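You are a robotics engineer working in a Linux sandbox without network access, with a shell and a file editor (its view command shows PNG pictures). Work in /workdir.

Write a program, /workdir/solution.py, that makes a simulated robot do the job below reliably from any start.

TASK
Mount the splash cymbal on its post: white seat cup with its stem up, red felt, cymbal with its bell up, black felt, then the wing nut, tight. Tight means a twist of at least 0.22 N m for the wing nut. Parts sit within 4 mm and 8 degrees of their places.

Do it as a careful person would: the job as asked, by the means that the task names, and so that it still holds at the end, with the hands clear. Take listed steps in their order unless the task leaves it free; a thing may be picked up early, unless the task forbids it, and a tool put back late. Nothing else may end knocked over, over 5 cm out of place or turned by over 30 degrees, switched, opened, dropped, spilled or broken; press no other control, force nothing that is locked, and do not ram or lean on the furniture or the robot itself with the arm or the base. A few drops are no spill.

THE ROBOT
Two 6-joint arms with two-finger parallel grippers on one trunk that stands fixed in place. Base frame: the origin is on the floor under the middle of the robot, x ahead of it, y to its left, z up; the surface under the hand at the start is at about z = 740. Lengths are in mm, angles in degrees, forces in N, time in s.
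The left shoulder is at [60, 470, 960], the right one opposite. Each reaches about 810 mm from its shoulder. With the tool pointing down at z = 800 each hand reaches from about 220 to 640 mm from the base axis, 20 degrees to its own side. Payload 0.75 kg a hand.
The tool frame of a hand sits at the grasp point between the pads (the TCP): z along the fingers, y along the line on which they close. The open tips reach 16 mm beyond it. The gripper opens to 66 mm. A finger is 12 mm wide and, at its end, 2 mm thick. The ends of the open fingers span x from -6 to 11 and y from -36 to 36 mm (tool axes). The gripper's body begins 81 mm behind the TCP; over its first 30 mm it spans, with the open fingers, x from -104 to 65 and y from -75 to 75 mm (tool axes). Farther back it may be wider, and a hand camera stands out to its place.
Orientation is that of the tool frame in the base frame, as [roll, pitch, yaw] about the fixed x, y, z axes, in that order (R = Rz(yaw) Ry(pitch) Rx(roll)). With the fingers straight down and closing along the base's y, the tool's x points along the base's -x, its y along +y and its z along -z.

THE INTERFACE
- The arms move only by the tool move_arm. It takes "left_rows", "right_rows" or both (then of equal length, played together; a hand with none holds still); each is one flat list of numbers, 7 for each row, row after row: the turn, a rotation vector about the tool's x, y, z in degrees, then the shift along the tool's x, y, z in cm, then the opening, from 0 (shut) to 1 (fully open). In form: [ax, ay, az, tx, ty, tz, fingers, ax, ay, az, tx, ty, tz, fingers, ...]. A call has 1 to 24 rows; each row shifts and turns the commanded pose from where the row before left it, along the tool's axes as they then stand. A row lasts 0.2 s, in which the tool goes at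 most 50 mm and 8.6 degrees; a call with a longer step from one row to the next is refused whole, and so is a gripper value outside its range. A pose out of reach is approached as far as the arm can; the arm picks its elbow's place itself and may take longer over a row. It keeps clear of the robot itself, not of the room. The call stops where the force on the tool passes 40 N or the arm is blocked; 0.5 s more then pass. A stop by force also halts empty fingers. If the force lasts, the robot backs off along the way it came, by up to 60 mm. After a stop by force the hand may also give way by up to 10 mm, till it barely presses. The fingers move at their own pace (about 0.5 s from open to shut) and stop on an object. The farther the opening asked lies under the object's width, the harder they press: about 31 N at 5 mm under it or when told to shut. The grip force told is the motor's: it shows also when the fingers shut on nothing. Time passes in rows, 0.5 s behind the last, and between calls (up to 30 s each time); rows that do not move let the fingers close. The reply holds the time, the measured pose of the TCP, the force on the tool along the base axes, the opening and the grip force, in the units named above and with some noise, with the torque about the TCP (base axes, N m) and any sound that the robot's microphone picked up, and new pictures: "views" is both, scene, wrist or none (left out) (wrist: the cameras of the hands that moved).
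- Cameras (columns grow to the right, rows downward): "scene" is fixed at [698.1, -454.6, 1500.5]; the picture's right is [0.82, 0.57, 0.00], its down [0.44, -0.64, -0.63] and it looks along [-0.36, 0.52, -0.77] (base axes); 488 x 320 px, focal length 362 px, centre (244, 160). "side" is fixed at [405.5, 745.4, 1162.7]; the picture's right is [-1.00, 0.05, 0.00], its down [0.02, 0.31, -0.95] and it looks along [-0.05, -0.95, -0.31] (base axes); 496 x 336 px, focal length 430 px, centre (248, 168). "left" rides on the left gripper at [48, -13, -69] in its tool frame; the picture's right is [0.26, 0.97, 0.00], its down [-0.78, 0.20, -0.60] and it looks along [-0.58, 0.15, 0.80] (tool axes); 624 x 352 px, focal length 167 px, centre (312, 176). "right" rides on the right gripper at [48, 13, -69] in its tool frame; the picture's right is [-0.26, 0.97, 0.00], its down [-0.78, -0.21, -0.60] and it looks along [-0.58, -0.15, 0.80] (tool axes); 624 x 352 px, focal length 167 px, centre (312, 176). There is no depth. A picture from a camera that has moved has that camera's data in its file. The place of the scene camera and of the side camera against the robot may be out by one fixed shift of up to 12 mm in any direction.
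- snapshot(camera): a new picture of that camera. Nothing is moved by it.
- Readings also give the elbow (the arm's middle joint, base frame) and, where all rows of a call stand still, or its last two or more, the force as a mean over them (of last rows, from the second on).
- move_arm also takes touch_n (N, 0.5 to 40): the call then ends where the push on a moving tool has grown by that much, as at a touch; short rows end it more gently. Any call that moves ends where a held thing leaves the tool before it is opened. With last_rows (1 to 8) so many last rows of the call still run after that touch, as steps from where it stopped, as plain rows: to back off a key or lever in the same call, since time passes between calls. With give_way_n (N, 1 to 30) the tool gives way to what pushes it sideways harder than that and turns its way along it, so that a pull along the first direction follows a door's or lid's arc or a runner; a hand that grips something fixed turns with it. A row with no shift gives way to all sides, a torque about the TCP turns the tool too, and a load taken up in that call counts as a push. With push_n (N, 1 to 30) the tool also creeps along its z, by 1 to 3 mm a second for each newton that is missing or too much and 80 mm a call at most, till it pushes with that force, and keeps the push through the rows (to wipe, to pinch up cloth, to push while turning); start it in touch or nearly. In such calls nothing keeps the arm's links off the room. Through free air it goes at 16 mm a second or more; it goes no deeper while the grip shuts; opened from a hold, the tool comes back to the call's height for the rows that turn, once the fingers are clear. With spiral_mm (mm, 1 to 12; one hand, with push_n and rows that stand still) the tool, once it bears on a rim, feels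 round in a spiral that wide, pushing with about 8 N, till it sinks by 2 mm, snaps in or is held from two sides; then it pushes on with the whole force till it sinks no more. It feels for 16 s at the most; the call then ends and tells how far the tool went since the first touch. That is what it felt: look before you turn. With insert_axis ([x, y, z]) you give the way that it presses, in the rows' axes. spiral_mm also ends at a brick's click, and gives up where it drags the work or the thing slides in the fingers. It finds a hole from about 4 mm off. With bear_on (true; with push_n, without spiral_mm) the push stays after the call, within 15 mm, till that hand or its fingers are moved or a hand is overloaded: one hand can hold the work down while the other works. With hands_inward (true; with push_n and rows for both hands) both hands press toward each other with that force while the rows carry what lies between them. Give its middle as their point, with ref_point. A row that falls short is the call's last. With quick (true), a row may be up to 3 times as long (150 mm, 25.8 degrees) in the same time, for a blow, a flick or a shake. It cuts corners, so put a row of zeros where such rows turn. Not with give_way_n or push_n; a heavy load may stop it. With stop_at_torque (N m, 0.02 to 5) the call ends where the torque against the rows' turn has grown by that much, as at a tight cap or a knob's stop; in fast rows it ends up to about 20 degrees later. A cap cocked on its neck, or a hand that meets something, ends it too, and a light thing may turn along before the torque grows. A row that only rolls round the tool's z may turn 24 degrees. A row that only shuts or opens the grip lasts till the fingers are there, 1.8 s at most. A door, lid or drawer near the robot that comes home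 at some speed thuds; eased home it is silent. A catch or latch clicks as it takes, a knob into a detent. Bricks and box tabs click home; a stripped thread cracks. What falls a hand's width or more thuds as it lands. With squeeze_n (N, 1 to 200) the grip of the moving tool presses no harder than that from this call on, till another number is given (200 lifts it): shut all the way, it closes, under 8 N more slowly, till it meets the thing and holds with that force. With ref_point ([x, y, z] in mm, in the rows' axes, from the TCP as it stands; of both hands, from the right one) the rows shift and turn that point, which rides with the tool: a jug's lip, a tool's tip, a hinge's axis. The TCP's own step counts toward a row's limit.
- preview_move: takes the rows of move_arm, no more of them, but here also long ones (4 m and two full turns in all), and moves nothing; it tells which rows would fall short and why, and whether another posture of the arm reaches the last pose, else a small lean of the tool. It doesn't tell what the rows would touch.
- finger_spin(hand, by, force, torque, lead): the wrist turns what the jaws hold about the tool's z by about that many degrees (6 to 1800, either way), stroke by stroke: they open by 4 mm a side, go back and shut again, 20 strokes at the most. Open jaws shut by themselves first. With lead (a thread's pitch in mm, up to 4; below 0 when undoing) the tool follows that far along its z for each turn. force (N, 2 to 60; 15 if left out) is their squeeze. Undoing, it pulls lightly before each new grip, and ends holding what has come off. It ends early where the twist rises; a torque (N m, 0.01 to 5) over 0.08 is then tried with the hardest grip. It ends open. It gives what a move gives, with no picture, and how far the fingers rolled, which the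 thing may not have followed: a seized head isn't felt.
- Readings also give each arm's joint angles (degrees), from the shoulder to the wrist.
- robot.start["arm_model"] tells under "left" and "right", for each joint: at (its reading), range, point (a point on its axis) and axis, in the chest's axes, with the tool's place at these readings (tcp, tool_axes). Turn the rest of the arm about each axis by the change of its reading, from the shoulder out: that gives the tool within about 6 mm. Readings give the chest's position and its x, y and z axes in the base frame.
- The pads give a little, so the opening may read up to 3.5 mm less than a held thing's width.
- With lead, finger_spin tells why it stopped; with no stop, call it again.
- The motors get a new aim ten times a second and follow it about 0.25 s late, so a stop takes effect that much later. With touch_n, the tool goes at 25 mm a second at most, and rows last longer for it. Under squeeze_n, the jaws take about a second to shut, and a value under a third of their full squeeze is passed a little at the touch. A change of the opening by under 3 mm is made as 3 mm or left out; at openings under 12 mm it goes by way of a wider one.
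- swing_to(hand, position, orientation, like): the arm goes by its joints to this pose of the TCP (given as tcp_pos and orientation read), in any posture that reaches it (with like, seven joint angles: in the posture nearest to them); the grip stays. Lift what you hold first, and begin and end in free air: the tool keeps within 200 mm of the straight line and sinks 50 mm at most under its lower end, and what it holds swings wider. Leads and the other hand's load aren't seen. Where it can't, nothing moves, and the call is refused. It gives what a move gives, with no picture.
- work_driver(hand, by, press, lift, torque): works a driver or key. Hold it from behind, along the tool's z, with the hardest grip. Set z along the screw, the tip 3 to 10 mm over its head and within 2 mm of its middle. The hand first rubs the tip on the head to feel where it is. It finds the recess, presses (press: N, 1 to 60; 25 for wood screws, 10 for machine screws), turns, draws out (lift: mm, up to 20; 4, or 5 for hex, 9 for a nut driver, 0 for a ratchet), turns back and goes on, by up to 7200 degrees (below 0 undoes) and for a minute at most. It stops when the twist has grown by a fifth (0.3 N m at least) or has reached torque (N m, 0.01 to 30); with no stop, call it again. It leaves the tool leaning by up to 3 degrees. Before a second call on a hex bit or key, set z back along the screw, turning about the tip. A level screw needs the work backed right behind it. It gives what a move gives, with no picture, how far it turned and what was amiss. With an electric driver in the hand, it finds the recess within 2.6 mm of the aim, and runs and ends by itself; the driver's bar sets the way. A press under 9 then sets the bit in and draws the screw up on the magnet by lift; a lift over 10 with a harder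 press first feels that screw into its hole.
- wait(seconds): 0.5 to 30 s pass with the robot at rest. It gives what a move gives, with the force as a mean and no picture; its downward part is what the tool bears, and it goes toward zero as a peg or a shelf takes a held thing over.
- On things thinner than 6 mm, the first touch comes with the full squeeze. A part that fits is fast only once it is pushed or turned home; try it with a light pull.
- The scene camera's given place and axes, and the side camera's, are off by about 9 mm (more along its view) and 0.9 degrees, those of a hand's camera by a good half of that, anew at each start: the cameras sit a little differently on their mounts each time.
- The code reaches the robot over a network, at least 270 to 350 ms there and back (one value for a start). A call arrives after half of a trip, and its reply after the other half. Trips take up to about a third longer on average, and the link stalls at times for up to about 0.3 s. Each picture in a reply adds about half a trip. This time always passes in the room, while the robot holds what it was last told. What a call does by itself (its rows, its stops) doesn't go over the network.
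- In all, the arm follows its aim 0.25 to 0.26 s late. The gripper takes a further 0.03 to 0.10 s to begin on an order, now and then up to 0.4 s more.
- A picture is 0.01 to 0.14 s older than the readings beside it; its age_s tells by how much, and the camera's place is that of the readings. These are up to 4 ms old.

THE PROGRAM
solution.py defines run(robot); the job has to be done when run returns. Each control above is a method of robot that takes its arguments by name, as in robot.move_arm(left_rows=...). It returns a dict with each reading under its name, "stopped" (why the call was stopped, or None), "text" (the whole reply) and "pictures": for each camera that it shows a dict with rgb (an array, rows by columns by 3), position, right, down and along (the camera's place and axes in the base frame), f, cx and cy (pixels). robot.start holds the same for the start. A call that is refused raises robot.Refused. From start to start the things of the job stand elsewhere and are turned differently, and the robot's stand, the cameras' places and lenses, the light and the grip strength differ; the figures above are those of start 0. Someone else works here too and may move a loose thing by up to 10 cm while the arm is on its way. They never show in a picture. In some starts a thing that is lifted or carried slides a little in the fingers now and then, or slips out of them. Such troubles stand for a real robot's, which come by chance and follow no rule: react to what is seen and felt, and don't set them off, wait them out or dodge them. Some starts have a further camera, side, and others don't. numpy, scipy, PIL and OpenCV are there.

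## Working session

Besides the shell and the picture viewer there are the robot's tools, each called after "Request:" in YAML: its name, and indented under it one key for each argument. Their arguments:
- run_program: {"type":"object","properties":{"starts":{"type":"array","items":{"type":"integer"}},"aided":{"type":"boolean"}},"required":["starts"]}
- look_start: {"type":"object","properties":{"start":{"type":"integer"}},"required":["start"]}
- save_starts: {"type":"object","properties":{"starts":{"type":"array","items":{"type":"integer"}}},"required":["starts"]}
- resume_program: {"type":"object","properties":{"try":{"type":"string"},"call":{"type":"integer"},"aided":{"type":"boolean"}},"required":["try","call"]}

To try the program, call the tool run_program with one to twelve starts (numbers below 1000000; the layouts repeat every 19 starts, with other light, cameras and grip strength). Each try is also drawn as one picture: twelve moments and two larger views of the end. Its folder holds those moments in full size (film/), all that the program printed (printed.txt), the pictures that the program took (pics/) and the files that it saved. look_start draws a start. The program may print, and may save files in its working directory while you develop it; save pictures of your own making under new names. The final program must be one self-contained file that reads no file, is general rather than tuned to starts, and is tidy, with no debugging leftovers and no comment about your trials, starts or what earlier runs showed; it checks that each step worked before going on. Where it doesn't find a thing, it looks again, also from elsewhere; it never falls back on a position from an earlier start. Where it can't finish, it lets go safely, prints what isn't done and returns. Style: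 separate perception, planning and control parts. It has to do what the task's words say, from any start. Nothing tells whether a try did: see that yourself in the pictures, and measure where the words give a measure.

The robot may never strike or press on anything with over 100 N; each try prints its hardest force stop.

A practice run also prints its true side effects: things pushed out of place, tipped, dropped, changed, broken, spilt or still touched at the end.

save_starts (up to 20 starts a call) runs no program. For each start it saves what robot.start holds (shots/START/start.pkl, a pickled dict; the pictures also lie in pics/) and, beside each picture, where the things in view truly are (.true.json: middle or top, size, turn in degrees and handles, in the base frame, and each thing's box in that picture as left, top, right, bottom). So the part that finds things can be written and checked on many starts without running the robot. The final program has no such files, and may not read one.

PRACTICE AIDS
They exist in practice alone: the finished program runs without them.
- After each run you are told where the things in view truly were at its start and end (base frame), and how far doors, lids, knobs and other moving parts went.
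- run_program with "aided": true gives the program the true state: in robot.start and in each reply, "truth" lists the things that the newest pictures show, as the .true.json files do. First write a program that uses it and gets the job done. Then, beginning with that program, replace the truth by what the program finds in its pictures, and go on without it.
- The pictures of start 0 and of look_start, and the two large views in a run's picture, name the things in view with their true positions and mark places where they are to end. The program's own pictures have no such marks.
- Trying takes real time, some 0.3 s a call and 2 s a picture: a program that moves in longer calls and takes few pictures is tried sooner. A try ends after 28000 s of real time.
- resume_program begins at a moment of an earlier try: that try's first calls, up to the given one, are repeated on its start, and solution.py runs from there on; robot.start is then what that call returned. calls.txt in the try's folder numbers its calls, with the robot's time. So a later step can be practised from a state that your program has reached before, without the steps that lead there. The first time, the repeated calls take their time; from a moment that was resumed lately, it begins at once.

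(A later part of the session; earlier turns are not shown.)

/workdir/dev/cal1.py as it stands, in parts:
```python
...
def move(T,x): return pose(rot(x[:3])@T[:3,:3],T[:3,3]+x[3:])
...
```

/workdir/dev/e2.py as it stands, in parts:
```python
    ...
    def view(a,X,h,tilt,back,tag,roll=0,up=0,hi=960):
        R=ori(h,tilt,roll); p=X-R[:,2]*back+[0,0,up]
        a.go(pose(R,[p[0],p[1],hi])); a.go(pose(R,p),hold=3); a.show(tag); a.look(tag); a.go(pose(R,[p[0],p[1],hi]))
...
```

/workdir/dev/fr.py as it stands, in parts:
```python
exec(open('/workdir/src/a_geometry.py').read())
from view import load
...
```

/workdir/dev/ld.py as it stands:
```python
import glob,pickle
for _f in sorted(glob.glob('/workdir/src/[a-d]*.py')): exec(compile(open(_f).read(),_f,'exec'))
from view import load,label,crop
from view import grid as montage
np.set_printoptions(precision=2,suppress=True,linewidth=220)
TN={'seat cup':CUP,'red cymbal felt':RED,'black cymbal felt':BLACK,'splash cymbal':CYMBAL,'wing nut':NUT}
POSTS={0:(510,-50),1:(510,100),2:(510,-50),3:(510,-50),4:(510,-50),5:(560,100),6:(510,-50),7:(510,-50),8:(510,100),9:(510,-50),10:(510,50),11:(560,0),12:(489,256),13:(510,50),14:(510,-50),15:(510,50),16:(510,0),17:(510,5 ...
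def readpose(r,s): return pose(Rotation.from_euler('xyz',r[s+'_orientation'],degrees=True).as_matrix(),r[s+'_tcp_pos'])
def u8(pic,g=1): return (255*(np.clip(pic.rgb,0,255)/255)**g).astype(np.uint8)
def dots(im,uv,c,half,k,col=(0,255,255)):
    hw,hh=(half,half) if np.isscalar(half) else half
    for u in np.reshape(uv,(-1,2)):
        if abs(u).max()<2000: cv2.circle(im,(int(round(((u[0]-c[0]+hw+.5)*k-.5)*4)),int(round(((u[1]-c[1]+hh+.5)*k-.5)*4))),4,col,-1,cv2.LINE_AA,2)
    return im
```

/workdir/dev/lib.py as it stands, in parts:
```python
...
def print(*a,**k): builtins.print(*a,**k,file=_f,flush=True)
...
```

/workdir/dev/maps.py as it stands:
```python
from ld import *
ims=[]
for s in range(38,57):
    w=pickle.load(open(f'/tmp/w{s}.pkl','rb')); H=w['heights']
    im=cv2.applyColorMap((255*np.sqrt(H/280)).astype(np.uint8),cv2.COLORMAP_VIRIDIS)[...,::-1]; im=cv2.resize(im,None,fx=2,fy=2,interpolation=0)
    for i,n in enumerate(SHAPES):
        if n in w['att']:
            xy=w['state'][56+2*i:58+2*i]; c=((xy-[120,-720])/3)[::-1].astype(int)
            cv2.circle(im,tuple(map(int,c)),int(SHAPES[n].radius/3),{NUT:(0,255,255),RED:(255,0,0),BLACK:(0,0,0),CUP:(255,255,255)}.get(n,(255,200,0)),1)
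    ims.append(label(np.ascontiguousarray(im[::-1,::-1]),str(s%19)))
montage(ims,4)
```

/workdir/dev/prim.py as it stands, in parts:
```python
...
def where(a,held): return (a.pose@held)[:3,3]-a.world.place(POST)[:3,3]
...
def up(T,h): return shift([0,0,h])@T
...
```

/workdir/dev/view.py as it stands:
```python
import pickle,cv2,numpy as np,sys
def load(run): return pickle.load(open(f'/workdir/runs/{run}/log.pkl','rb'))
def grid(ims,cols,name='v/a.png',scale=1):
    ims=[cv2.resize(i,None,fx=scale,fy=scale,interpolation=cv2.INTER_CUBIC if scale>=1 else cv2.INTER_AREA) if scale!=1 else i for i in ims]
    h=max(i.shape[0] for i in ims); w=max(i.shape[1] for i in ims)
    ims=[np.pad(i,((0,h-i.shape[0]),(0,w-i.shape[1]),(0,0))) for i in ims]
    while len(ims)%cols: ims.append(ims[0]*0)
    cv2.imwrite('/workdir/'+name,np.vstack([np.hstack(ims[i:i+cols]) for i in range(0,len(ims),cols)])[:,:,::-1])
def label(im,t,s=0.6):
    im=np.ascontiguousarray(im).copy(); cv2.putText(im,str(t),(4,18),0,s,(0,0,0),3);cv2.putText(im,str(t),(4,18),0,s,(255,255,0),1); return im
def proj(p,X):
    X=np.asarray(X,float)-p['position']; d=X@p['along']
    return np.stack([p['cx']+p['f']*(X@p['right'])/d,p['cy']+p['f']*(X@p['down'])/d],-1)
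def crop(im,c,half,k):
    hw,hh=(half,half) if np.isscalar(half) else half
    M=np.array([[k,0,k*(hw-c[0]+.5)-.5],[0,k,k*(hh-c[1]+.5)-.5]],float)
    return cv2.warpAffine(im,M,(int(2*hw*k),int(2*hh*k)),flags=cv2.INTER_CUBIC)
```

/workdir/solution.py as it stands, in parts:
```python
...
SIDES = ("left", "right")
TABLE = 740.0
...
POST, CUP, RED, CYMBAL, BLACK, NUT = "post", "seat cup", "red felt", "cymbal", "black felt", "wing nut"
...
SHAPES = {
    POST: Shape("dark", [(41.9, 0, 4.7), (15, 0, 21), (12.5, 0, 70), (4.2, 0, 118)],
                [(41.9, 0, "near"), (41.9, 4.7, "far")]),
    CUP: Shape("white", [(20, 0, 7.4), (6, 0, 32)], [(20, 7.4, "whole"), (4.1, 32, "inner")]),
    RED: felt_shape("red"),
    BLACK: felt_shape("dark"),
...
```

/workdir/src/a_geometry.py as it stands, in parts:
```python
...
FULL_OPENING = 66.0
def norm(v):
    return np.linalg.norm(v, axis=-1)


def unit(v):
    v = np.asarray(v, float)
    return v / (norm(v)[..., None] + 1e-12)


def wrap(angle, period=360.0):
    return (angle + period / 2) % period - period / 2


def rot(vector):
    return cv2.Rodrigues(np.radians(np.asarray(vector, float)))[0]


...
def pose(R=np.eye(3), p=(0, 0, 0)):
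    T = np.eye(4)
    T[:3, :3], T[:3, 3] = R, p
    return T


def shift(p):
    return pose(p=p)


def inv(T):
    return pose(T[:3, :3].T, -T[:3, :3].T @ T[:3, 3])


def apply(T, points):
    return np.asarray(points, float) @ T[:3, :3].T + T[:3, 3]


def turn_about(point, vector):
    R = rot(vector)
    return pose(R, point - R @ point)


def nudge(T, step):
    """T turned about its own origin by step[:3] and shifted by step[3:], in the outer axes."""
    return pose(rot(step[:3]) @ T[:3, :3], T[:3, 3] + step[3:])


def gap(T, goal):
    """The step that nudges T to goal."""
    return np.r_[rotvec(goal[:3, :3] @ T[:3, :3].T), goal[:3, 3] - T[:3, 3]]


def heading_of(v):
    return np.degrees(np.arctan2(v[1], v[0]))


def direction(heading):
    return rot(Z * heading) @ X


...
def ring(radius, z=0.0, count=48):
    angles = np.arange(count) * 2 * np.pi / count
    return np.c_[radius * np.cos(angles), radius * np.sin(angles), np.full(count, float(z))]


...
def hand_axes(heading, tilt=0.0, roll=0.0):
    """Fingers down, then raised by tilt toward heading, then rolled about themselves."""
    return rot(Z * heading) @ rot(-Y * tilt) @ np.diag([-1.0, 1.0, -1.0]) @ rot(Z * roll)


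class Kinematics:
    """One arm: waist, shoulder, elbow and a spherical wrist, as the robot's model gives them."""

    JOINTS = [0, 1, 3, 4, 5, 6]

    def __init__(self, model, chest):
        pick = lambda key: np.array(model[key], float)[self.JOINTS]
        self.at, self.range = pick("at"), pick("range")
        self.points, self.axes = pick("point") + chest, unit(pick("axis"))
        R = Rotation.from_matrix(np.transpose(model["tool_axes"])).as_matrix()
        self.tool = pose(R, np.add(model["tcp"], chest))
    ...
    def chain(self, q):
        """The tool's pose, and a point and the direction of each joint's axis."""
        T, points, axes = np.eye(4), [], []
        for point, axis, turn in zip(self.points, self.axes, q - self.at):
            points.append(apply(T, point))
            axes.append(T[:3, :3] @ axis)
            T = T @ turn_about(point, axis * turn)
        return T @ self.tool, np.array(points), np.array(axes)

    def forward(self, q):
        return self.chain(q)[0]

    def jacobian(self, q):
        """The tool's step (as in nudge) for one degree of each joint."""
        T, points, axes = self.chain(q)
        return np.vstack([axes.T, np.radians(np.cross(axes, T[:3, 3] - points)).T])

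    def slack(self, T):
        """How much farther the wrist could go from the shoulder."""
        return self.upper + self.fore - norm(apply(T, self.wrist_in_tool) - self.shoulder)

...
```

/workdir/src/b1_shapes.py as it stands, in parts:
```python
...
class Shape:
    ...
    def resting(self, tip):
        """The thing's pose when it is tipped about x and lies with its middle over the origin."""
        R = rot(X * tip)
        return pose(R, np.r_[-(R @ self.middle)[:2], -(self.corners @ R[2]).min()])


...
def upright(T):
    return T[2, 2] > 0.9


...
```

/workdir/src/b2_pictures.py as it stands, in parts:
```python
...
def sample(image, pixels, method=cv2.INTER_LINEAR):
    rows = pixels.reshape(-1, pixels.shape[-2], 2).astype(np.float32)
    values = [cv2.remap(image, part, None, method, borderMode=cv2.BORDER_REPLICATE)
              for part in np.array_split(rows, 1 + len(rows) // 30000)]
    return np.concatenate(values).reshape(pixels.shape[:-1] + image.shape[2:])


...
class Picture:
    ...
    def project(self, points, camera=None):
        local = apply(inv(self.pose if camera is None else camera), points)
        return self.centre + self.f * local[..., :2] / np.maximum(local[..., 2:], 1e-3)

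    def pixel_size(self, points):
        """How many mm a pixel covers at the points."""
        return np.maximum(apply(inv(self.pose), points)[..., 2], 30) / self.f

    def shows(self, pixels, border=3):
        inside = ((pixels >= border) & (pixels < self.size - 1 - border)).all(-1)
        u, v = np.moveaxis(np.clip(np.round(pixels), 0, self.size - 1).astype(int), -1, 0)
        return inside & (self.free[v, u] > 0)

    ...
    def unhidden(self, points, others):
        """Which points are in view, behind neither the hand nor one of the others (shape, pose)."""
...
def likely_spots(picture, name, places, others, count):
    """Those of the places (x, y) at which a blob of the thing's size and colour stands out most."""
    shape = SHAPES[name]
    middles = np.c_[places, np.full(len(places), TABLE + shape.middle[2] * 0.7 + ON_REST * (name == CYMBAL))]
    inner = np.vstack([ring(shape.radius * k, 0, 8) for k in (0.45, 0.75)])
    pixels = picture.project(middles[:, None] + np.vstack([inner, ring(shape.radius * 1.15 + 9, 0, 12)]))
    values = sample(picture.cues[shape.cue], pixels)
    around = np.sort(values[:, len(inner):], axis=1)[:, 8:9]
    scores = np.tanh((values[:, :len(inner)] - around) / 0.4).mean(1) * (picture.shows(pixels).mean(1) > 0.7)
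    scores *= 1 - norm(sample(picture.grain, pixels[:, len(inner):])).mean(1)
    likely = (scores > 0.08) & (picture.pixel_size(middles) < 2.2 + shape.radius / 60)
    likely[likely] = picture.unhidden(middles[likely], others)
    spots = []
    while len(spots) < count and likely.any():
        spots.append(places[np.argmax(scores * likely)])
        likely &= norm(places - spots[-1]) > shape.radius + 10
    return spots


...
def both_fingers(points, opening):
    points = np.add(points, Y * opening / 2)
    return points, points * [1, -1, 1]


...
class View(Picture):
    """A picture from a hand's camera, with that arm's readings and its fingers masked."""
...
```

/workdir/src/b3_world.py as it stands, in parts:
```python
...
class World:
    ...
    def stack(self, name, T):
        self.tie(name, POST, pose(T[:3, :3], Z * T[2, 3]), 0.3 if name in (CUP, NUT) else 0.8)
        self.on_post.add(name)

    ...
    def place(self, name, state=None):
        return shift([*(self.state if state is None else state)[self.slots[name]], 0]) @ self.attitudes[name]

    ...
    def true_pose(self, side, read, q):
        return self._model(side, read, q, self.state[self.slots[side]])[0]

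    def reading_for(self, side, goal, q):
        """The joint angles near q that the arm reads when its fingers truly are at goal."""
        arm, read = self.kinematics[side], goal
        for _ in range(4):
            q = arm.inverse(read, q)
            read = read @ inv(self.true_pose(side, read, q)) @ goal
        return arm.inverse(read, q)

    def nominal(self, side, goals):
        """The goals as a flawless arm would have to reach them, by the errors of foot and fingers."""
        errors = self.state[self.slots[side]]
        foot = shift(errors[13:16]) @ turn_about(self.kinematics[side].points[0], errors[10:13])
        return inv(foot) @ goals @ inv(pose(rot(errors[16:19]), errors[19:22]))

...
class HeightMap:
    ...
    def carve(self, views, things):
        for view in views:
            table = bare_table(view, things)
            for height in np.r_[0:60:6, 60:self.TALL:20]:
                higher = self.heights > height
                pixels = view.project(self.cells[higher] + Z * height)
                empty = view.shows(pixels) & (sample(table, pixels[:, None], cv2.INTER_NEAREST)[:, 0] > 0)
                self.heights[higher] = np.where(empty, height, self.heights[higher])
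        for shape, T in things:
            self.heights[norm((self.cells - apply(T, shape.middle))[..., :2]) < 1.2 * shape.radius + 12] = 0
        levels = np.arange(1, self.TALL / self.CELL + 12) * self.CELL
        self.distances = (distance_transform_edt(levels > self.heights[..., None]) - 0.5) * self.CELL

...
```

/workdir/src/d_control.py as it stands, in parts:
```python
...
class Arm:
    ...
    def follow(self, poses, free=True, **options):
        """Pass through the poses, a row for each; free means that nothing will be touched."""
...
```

View /workdir/v/a.png

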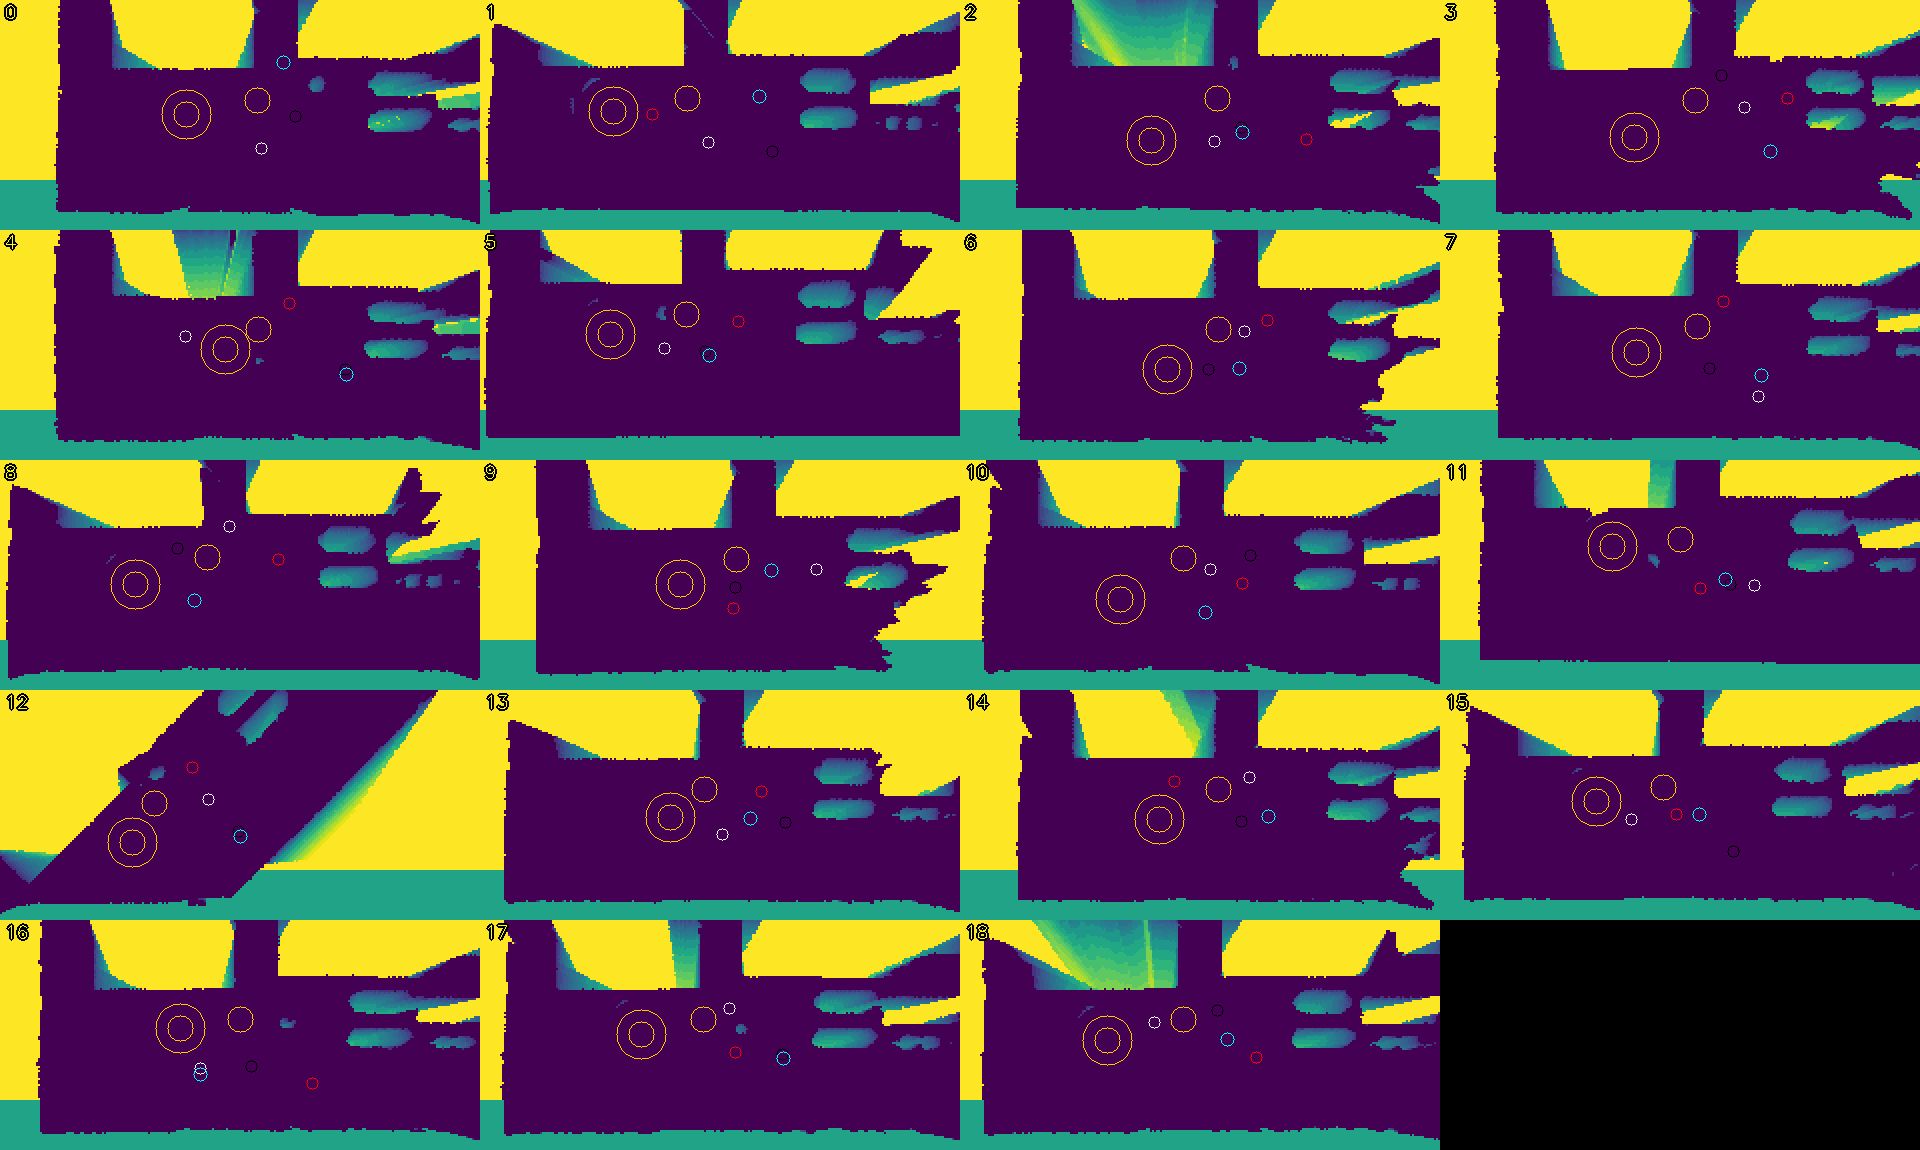

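```bash
cd /workdir; python - <<'EOF'
s=open('src/b2_pictures.py').read()
s=s.replace('''    likely[likely] = picture.unhidden(middles[likely], others)
''','''    for other, T in others:
        likely &= norm(places - apply(T, other.middle)[:2]) > (other.radius + 14) * (T[2, 3] < TABLE + 20)
    likely[likely] = picture.unhidden(middles[likely], others)
''')
open('src/b2_pictures.py','w').write(s)
s=open('src/b3_world.py').read()
s=s.replace('''                higher = self.heights > height
                pixels = view.project(self.cells[higher] + Z * height)
                empty = view.shows(pixels) & (sample(table, pixels[:, None], cv2.INTER_NEAREST)[:, 0] > 0)
                self.heights[higher] = np.where(empty, height, self.heights[higher])
''','''                points = self.cells + Z * height
                pixels, steep = view.project(points), unit(view.pose[:3, 3] - points)[..., 2] > 0.67
                empty = steep & view.shows(pixels) & (sample(table, pixels, cv2.INTER_NEAREST) > 0)
                self.heights[empty] = np.minimum(self.heights[empty], height)
''')
open('src/b3_world.py','w').write(s)
EOF
cd dev; cat > cov.py <<'EOF'
from ld import *
w=pickle.load(open('/tmp/w38.pkl','rb')); K={k:Kinematics(w['model'][k],np.array([0,0,960.])) for k in SIDES}
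P=np.array([(x,y,748) for x in range(290,651,20) for y in range(-380,381,20)],float)
def cover(side,T,op):
    C=T@w['mounts'][side]; v=View(dict(rgb=np.zeros((352,624,3)),f=167,cx=312,cy=176,right=C[:3,0],down=C[:3,1],along=C[:3,2],position=C[:3,3]),side,T,None,op,w['mounts'][side])
    return v.shows(v.project(P[:,None]+ring(26,0,8))).all(1)&(v.pixel_size(P)<2.3)&(unit(C[:3,3]-P)[:,2]>.62)
for op in (66,0):
  for t in (0,15,30):
    print(op,t,[int(cover('left',pose(hand_axes(0,t),(x,60,z)),op).sum()) for x,z in ((380,1030),(380,1080),(420,1080))],len(P))
for S in ([((340,260,1030),0,0),((380,60,1030),0,0),((400,60,1030),0,100),((400,60,1030),0,-100),((350,-60,1000),0,0)],
          [((390,260,1050),15,0),((390,60,1050),25,0),((420,80,1040),0,100),((420,60,1040),0,-100),((340,-60,1020),10,0)]):
    n=sum(cover(k,pose(hand_axes(0,t,r),np.multiply(p,[1,s,1])),66).astype(int) for k,s in (('left',1),('right',-1)) for p,t,r in S)
    print('\n'.join(''.join(map(str,row)) for row in n.reshape(19,-1)[::-2,::-1])); print([round(K['left'].slack(pose(hand_axes(0,t,r),p))) for p,t,r in S])
EOF
python cov.py
```

```text
66 0 [301, 265, 284] 741
66 15 [287, 237, 237] 741
66 30 [225, 167, 166] 741
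0 0 [331, 275, 294] 741
0 15 [298, 237, 237] 741
0 30 [225, 167, 166] 741
000000001111222111222211222111100000000
000000000111222211222212222111000000000
000000000011222221222122222110000000000
000000000001222222232343332100000000000
111111111211234556556554422011111111110
233333233333456777899786655322322232221
34445555567557888910109998776555555555333
3334444445677888810101010998886654444444333
222334444445566688899877665444443333222
222333333332354455545554443333333333222
[164, 20, 9, 9, -44]
000000001112222111222111222111100000000
000001111112222211222113323222211100000
000111111123456665666454443222111110000
000223333335666666666566666433331000001
333333322222567776877777754322223333333
333333333555666665557666665443333333333
333444444433444445566544443354444444333
221122222223444445666644443322222113322
000111111111444445545554432111111111100
001111111111233344224444331111111111100
[157, 56, 6, -7, -32]
```

```bash
cd /workdir; python - <<'EOF'
s=open('src/a_geometry.py').read()
i=s.index('    def slack(self, T):')
s=s[:i]+'''    def _wrist(self, T):
        return T[..., :3, :3] @ self.wrist_in_tool + T[..., :3, 3] - self.shoulder

    def slack(self, T):
        """How much farther the wrist could go from the shoulder."""
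        return self.upper + self.fore - norm(self._wrist(T))

    def _angles(self, T, bend):
        w = self._wrist(T)
        a, b, d = self.upper, self.fore, np.minimum(norm(w), self.upper + self.fore)
        heading, rise = np.arctan2(w[..., 1], w[..., 0]), np.arctan2(w[..., 2], norm(w[..., :2]))
        upper = rise + np.arccos(np.clip((a * a + d * d - b * b) / (2 * a * d), -1, 1))
        fore = rise - np.arccos(np.clip((b * b + d * d - a * a) / (2 * b * d), -1, 1))
        along = np.stack([np.cos(heading) * np.cos(fore), np.sin(heading) * np.cos(fore), np.sin(fore)], -1)
        across = unit(np.cross(Z, w))
        M = np.stack([along, across, np.cross(along, across)], -2) @ T[..., :3, :3]
        roll = np.arctan2(bend * M[..., 1, 2], -bend * M[..., 2, 2])
        pitch = bend * np.arccos(np.clip(M[..., 0, 2], -1, 1))
        spin = np.arctan2(bend * M[..., 0, 1], -bend * M[..., 0, 0])
        return np.degrees(np.stack([heading, -upper, upper - fore, roll, pitch, spin], -1))

    def postures(self, T):
        """The joint angles for poses T with the wrist bent either way; they may exceed the joints' range."""
        return wrap(self.zero + self.signs * np.stack([self._angles(T, 1), self._angles(T, -1)]))

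    def inverse(self, T, near):
        return min(near + wrap(self.postures(T) - near), key=lambda q: abs(q - near).sum())

    def leeway(self, q):
        """How far the joints are from their ends."""
        return np.minimum(q - self.range[:, 0], self.range[:, 1] - q).min(-1)
'''
s=s.replace('''def turn_about(point, vector):''','''def turn(vector):
    return pose(rot(vector))


def turn_about(point, vector):''')
s=s.replace("for point, axis, turn in zip(self.points, self.axes, q - self.at):","for point, axis, angle in zip(self.points, self.axes, q - self.at):").replace("turn_about(point, axis * turn)","turn_about(point, axis * angle)")
s=s.replace('''def heading_of(v):''','''def between(start, goal, shares):
    """Poses on the straight way from start to goal."""
    step = gap(start, goal)
    return np.array([nudge(start, step * share) for share in shares])


def heading_of(v):''')
s=s.replace('''

class Kinematics:''','''

def hand_at(point, R, on_tool):
    """The hand's pose with axes R that brings a point of the tool to the given point."""
    return pose(R, point - R @ on_tool)


class Kinematics:''')
i=s.index('    def jacobian(self, q):'); j=s.index('    def _wrist')
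s=s[:i]+s[j:]
open('src/a_geometry.py','w').write(s)
EOF
cat > src/c_planning.py <<'EOF'


# ======================================================================================
# Planning: room for the hand, and the cost of its poses
# ======================================================================================

# Points between the pads in the tool frame: at their ends, where they grip small parts, and deeper.
TIP, GRIP, DEEP = np.array([(3.2, 0, 16), (3.2, 0, 13), (3.2, 0, 9)])
HOPELESS = 80.0


def hand_points(opening):
    """Points on the fingers, and points on the gripper's body, camera and wrist."""
    depths, bulges = (0, 8, 16, 28, 40, 50, 60, 75), (2, 5.5, 9, 14, 21, 35, 42, 42)
    finger = [(x, y, 16 - depth) for depth, bulge in zip(depths, bulges)
              for x in (-1.7 - 0.36 * depth, 8 + 0.24 * depth) for y in (0, bulge)]
    body = [(x, y, z) for x in np.linspace(-104, 65, 7) for y in np.linspace(-77, 77, 7) for z in (-81, -115)
            if z == -81 or x in (-104, 65) or abs(y) == 77]
    camera = [(x, y, z) for x, z in ((44, -48), (60, -52), (71, -69)) for y in (-34, 0, 34)]
    wrist = [ring(48, z, 8) for z in (-150, -195, -240)]
    return np.vstack(both_fingers(finger, opening)), np.vstack([body, camera, *wrist])


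def penalty(margin, least, ample):
    """Nothing for an ample margin, 4 for the least that is good, and steeply more below that."""
    short = np.clip((ample - margin) / (ample - least), 0, 1.6)
    return 4 * np.maximum(short ** 2, short ** 12)


class Room:
    """What a hand has to keep clear of: the height map, things (shape, pose) and the other arm."""

    def __init__(self, world, height_map, things, postures):
        self.world, self.height_map, self.things, self.postures = world, height_map, things, postures
        self.columns = []
        for shape, T in things:
            if upright(T):
                self.columns += [(T[:2, 3], max(radius, 14), T[2, 3] + top) for radius, top in shape.columns]
            else:
                corners, middle = apply(T, shape.corners), apply(T, shape.middle)[:2]
                self.columns.append((middle, norm(corners[:, :2] - middle).max(), corners[:, 2].max()))

    def furnished(self, things):
        return Room(self.world, self.height_map, self.things + things, self.postures)

    def clearance(self, side, points):
        distance = self.height_map.clearance(points)
        x, y, z = np.moveaxis(points, -1, 0)
        for (cx, cy), radius, top in self.columns:
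            beside, over = np.hypot(x - cx, y - cy) - radius, z - top
            distance = np.minimum(distance, np.maximum(np.minimum(beside, 0) * (over < 0), beside))\
                if False else np.minimum(distance, np.maximum(beside, over))
        other = SIDES[side == "left"]
        tool, joints, _ = self.world.kinematics[other].chain(self.postures[other])
        balls = [(apply(tool, [-15, 0, -110]), 135), (tool[:3, 3], 70),
                 *((centre, 75) for centre in np.linspace(joints[4], joints[2], 4))]
        for centre, radius in balls:
            distance = np.minimum(distance, norm(points - centre) - radius)
        return distance

    def crowding(self, side, poses, opening):
        """The cost of the hand's nearness to things at the poses; only the fingers may reach the table."""
        fingers, body = hand_points(opening)
        points = np.vstack([fingers, body]) @ np.swapaxes(poses[..., :3, :3], -1, -2) + poses[..., None, :3, 3]
        clearance = self.clearance(side, points)
        return (penalty(clearance[..., :len(fingers)].min(-1), 4, 16)
                + penalty(clearance[..., len(fingers):].min(-1), 7, 30)
                + penalty(points[..., len(fingers):, 2].min(-1) - TABLE, 7, 16))

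    def strain(self, side, paths):
        """The cost to the arm of paths (..., poses, 4, 4), for either bend of its wrist."""
        arm, poses = self.world.kinematics[side], self.world.nominal(side, paths)
        q = arm.postures(poses)
        cost = penalty(arm.slack(poses), 9, 36) + penalty(arm.leeway(q), 9, 25) + penalty(abs(q[..., 4]), 12, 32)
        return cost.max(-1) + 10 * HOPELESS * (abs(np.diff(q, axis=-2)) > 100).any((-1, -2))

    def cost(self, side, paths, opening):
        cost = self.strain(side, paths).min(0)
        possible = cost < HOPELESS
        cost[possible] += self.crowding(side, paths[possible], opening).max(-1)
        return cost

    def posture(self, side, path):
        """The joint angles at the first pose from which the whole path is easiest."""
        near = self.world.kinematics[side].postures(path[0])[np.argmin(self.strain(side, np.array(path)))]
        return self.world.reading_for(side, path[0], near)

    def raised(self, side, T, height):
        """T lifted by the height and, higher up, drawn toward the shoulder to stay in reach."""
        inward = unit((self.world.kinematics[side].shoulder - T[:3, 3]) * [1, 1, 0])
        return shift(Z * height + inward * 0.25 * max(height - 60, 0)) @ T

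    def route(self, side, start, goal, opening):
        """Joint angles to pass through from start to goal: the lowest way that has room to spare."""
        arm, points = self.world.kinematics[side], np.vstack([*hand_points(opening), ring(30, 30, 8)])

        def margin(q):
            at = apply(self.world.true_pose(side, arm.forward(q), q), points)
            return min(self.clearance(side, at).min(), at[:, 2].min() - TABLE - 25)

        def lifted(q, height):
            T = self.raised(side, arm.forward(q), height)
            inward = unit((arm.shoulder - T[:3, 3]) * [1, 1, 0]) * 0.5 * height
            return np.clip(arm.inverse(shift(inward) @ T, q), *(arm.range + [3, -3]).T)

        enough, ways = min(30, margin(start), margin(goal)) - 3, []
        for height in (0, 50, 110, 180, 260):
            stops = [lifted(start, height), lifted(goal, height), goal] if height else [goal]
            legs = [np.linspace(a, b, 3 + int(abs(b - a).max() / 8)) for a, b in zip([start, *stops], stops)]
            ways.append((min(map(margin, np.vstack(legs))), stops))
            if ways[-1][0] >= enough:
                break
        return max(ways, key=lambda way: way[0])[1]

    def viewpoint(self, sides, mounts, target, distance, slopes, used=()):
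        """The arm and the pose from which its camera has the target in free view, unlike the used poses."""
        options = []
        for side, slope, heading in product(sides, slopes, range(0, 360, 15)):
            R = hand_axes(heading, slope - 12)
            sight = hand_axes(heading, slope)[:, 2]
            T = hand_at(target - distance * sight, R, mounts[side][:3, 3])
            hidden = self.clearance(side, target - np.outer(np.linspace(0.4, 1, 12) * distance, sight)).min() < 0
            again = sum(norm(T[:3, 3] - before[:3, 3]) < 110 for before in used)
            options.append((self.cost(side, T[None, None], FULL_OPENING)[0] + 6 * hidden + 8 * again, side, T))
        return min(options, key=lambda option: option[0])[1:]


# ======================================================================================
# Planning: how to take a part and where to put it
# ======================================================================================

@dataclass
class Grasp:
    """The hand's pose in the part's frame, the opening to approach with, and the part's width there."""
    side: str
    hand: np.ndarray
    opening: float
    width: float
    cost: float = 0.0


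@dataclass
class Move:
    """A part goes from start to goal (its poses) in one grasp; cost includes the moves to follow."""
    cost: float
    grasp: Grasp
    start: np.ndarray
    goal: np.ndarray
    mounts: bool


SPINS = np.array([turn(Z * angle) for angle in range(0, 360, 15)])
RIGHTING = 80.0
EXTRA_MOVE = 5.0


def top_grasps(name):
    """Grasps of a standing part: the nut by its boss, the others by their rim."""
    clear, opening, width = {CUP: (1.2, 60, 37), NUT: (3.0, 45, 20)}.get(name, (2.5, 58, 33))
    grasps = []
    for side, tilt in product(SIDES, (-30, -20, -10, 0, 8, 15, 22, 28, 34, 40, 45)):
        height = clear + 3 * np.cos(np.radians(tilt)) + 4.85 * abs(np.sin(np.radians(tilt)))
        grasps.append(Grasp(side, hand_at(Z * height, hand_axes(0, tilt), GRIP), opening, width, (tilt / 40) ** 2))
    return grasps


def side_grasps(name):
    """Grasps of a lying part: across it, which can stand it up, and by the ends of the nut's boss."""
    into_part = inv(SHAPES[name].resting(TIPPED[name]))
    point, on_tool, width = (Z * 20.5, GRIP - 2 * Z, 45.5) if name == NUT else (Z * 5, DEEP, 36)
    grasps = []
    for side, tilt, roll in product(SIDES, (-36, -18, 0, 18, 34, 38, 42, 46), (0, 180)):
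        across = into_part[:3, :3] @ hand_axes(90, tilt, roll)
        grasps.append(Grasp(side, hand_at(point, across, on_tool), 64, width, 0.5))
        if name == NUT and abs(tilt) < 40:
            ends = into_part[:3, :3] @ hand_axes(0, tilt, roll)
            grasps.append(Grasp(side, hand_at(Z * 7 + into_part[:3, 2] * 2, ends, GRIP), 30, 13, 2.0))
    return grasps


def grasp_costs(room, grasps, places):
    """The cost of each grasp (first axis) at each of the part's poses."""
    return np.array([room.cost(grasp.side, (places @ grasp.hand)[..., None, :, :], grasp.opening) + grasp.cost / 2
                     for grasp in grasps])


def free_spots(room, count=10):
    """Roomy places on the table, well apart, where a part can be put down."""
    places = np.array([(x, y, TABLE + 6) for x in range(310, 500, 15) for y in range(-270, 330, 15)], float)
    roominess = np.minimum(*(room.clearance(side, places) for side in SIDES))
    worth = np.minimum(roominess, 110) - abs(places[:, 1]) / 8 - abs(places[:, 0] - 380) / 8
    spots = []
    while len(spots) < count and (roominess > 50).any():
        spots.append(places[np.argmax(np.where(roominess > 50, worth, -np.inf))])
        roominess[norm(places - spots[-1]) < 65] = 0
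    return np.array([shift([x, y, TABLE]) for x, y, _ in spots]).reshape(-1, 1, 4, 4)


def plan_part(name, place, seat, now, at_last, at_post):
    """The first move of the cheapest way from the part's place onto the post.

    The part may first be put down elsewhere or stood up, in the room as it is now; at_last is the
    room in which it is taken for mounting, and at_post that room without the post's stack.
    """
    shape, tops = SHAPES[name], top_grasps(name)
    alike = SPINS[::12] if name == NUT else SPINS
    on_post = grasp_costs(at_post, tops, seat @ SPINS)
    if upright(place):
        grasps, starts = tops, place @ alike
        costs = grasp_costs(at_last, tops, starts) + on_post.min(1)[:, None]
        g, s = np.unravel_index(np.argmin(costs), costs.shape)
        moves = [Move(costs[g, s], tops[g], starts[s], seat @ SPINS[np.argmin(on_post[g])], True)]
        if moves[0].cost < EXTRA_MOVE + 2:
            return moves[0]
    else:
        grasps, starts, moves = side_grasps(name), place[None], []
    standing = free_spots(at_last) @ SPINS
    onward = (grasp_costs(at_last, tops, standing) + on_post.min(1)[:, None, None]).min(0)
    onward = np.min([np.roll(onward, k, 1) for k in range(0, len(SPINS), len(SPINS) // len(alike))], axis=0)
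    if upright(place):
        landings = [(standing, grasp_costs(now, grasps, standing) + onward)]
    else:
        leaning, lying = standing @ shape.resting(TIPPED[name] - RIGHTING), standing @ shape.resting(TIPPED[name])
        righted = grasp_costs(now, grasps, leaning) + onward + HOPELESS * np.array(
            [abs(grasp.hand[0, 1]) < 0.9 for grasp in grasps])[:, None, None]
        laid = grasp_costs(now, grasps, lying)
        landings = [(leaning, righted), (lying, laid + EXTRA_MOVE + (laid + righted.min((1, 2), keepdims=True)).min(0))]
    taking = grasp_costs(now, grasps, starts)
    for goals, costs in landings if len(standing) else ():
        costs = costs + taking.min(1)[:, None, None] + EXTRA_MOVE
        g, *goal = np.unravel_index(np.argmin(costs), costs.shape)
        moves.append(Move(costs.min(), grasps[g], starts[np.argmin(taking[g])], goals[tuple(goal)], False))
    return min(moves, key=lambda move: move.cost, default=None)


# ======================================================================================
# Planning: the cymbal, and the strokes on the nut
# ======================================================================================

@dataclass
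class RimGrip:
    """The cymbal is pinched at its rim by a nearly level hand, one finger over it and one under."""
    side: str
    roll: float
    taking: float
    placing: float
    cost: float = 0.0

    OPENING, DEPTH, PITCH, CARRY = 32.0, 45.0, 21.0, 178.0

    def hand(self, centre, heading, radius, height, pitch=0.0):
        """The hand with its tips at this distance from the centre and this height over the table."""
        tips = np.r_[centre[:2], TABLE + height] - radius * direction(heading)
        return hand_at(tips, hand_axes(heading, 90 - pitch, self.roll), TIP)

    def approach(self, place):
        """Poses from high beside the cymbal to the pinch."""
        rim = place[2, 3] - TABLE
        return [self.hand(place[:3, 3], self.taking, radius, rim + height, self.PITCH)
                for radius, height in ((105, 115), (100, 28), (88, 4), (self.DEPTH, 3.5))]

    def carry(self, place, post):
        ends = self.hand(place[:3, 3], self.taking, self.DEPTH, self.CARRY), \
            self.hand(post, self.placing, self.DEPTH, self.CARRY)
        return list(between(*ends, np.linspace(0, 1, 5)))

    def release(self, post):
        """Poses from the cymbal's seat outward and up."""
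        return [self.hand(post, self.placing, radius, height) for radius, height in ((self.DEPTH, 90), (95, 90), (105, 178))]


def plan_cymbal(place, post, room):
    best, headings = None, range(-180, 180, 10)
    for side, roll in product(SIDES, (-90, 90)):
        grips = [RimGrip(side, roll, heading, heading) for heading in headings]
        taking = room.cost(side, np.array([grip.approach(place) for grip in grips]), RimGrip.OPENING)
        placing = room.cost(side, np.array([grip.release(post) for grip in grips]), 48)
        for i, j in product(np.argsort(taking)[:6], np.argsort(placing)[:6]):
            grip = RimGrip(side, roll, headings[i], headings[j])
            carry = np.array(grip.carry(place, post))
            whole = np.array([*grip.approach(place), *carry, *grip.release(post)])
            grip.cost = (taking[i] + placing[j] + room.strain(side, whole).min() + room.crowding(side, carry, 2).max()
                         + abs(wrap(grip.taking - grip.placing)) / 90)
            best = grip if best is None or grip.cost < best.cost else best
    return best


@dataclass
class Orbit:
    """The tilted hand circles the rod between the headings middle + span and middle - span."""
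    side: str
    tilt: float
    middle: float
    span: float

    def hand(self, nut, heading, by_wings):
        """The hand that holds the nut (the middle of its underside) by its wing tips or by its boss."""
        height, on_tool = (20.5, DEEP) if by_wings else (10.5, GRIP)
        return hand_at(nut + Z * height, hand_axes(heading, self.tilt), on_tool)

    def sweep(self, nut):
        return [self.hand(nut, self.middle + offset, True) for offset in np.linspace(self.span, -self.span, 7)]

    def next_stroke(self, wings, wings_only):
        """The heading at which the longest stroke begins, and whether it takes the nut by its wing tips."""
        options = []
        for by_wings, tolerance in ((True, 7), (False, 18))[:2 - wings_only]:
            ideal = wrap(wings + 90 * by_wings - self.middle - tolerance / 2, 180) + tolerance / 2
            if ideal - tolerance <= self.span:
                options.append((self.middle + min(self.span, ideal + tolerance * (not by_wings)), by_wings))
        return max(options, default=None)


def plan_orbit(nut, room):
    options = []
    for side, tilt, offset, span in product(SIDES, range(8, 50, 3), range(-20, 21, 10), (36, 48)):
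        radial = heading_of(nut - room.world.kinematics[side].shoulder)
        orbit = Orbit(side, tilt, radial + offset, span)
        cost = room.cost(side, np.array([orbit.sweep(nut)]), FULL_OPENING)[0] + (tilt / 30) ** 2 - span / 15
        options.append((cost, orbit))
    return min(options, key=lambda option: option[0])
EOF
python - <<'EOF'
s=open('/workdir/src/c_planning.py').read()
s=s.replace('''            distance = np.minimum(distance, np.maximum(np.minimum(beside, 0) * (over < 0), beside))\\
                if False else np.minimum(distance, np.maximum(beside, over))
''','''            distance = np.minimum(distance, np.maximum(beside, over))
''')
open('/workdir/src/c_planning.py','w').write(s)
EOF
cd dev; export OMP_NUM_THREADS=1; (python off.py 'range(48,57)' > /tmp/n.txt 2>&1 &) ; python off.py 'range(38,48)' | cut -c1-90; while pgrep -f off.py >/dev/null; do sleep 3; done; cut -c1-90 /tmp/n.txt; python maps.py
```

```text
38 pos[-2, -3] sea[-2, -3] redNone cym[-1, -2] bla[-3, -4] win[-2, -4] -1 CBS CBS PCBS PCB
39 pos[5, -2] sea[4, -2] red[5, -1] cym[6, -1] bla[3, -4] win[4, -6] 2 PcRBS CRBS PCRBS PC
40 pos[5, -3] sea[4, -1] red[2, -6] cym[4, 1] bla[4, -2] win[5, -2] 1 PCRBS PCRBS PCBS PCR
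41 pos[0, 3] sea[1, 2] red[2, 1] cym[-2, 4] bla[2, 3] win[0, 1] 0 PCr pRBS PCRS PCRS PCRS 
42 pos[2, -7] sea[4, -5] red[2, -8] cym[3, -6] bla[1, -8] win[4, -4] 0 CBS CRB CS PCBS PCB
43 pos[-2, 0] sea[-3, 1] red[-2, -2] cym[-4, 2] bla[-3, -1] win[-5, 0] -1 pCRBS CRBS CBS P
44 pos[2, -6] sea[2, -6] red[2, -8] cym[2, -4] bla[1, -5] win[1, -6] 0 CB PCRBS PCBS PCB P
45 pos[9, -3] sea[9, -5] red[10, -3] cym[8, -2] bla[9, -3] win[9, -5] 3 PCBS PCBS PCB PCB 
46 pos[7, -2] sea[11, -2] red[8, -5] cym[5, -1] bla[8, -2] win[5, -1] 2 PCRB PCRS CRB PCRB
47 pos[2, 0] sea[5, -3] red[1, -1] cym[0, 0] bla[2, -1] win[2, -1] 1 CRBS PCRBS PCRBS PCRB
48 pos[5, -2] sea[5, -2] red[4, -3] cym[5, 0] bla[4, -4] win[2, -2] -1 PCR cRBS CRS PCRS P
49 pos[11, 0] sea[9, -2] red[9, 0] cym[11, 1] bla[8, -1] win[10, 1] -2 CRBS PRBS CRBS PCRB
50 pos[-20, 2] sea[4, 1] red[4, 3] cym[2, 3] bla[3, 1] win[-279, -741] -47 PCRS pCB PCBS P
51 pos[0, -3] sea[-1, -3] red[0, -4] cym[0, -2] bla[0, -5] win[0, -2] 0 PCBS PCRBS CRBS PC
52 pos[1, -6] sea[1, -6] red[1, -5] cym[1, -4] bla[0, -6] win[0, -5] -1 CRB PCBS PCB PCRB 
53 pos[6, 0] sea[6, 1] red[6, 0] cym[6, 1] bla[6, 0] win[6, 0] 2 PCRBS PCRBS PCRS PCRBS PR
54 pos[1, 0] sea[0, 0] red[1, -2] cym[0, 1] bla[1, -1] win[3, 3] 0 PCRBS CRBS PCBS PCBS PC
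55 pos[0, -1] sea[2, -2] red[0, -2] cym[-2, 0] bla[1, -4] win[0, -3] 0 PCRB RBS CRB PCRBS 
56 pos[1, 1] sea[1, 2] red[0, -3] cym[-2, 2] bla[2, 0] win[1, 0] -3 PCRS PCRB PCR PCRS PRB
```

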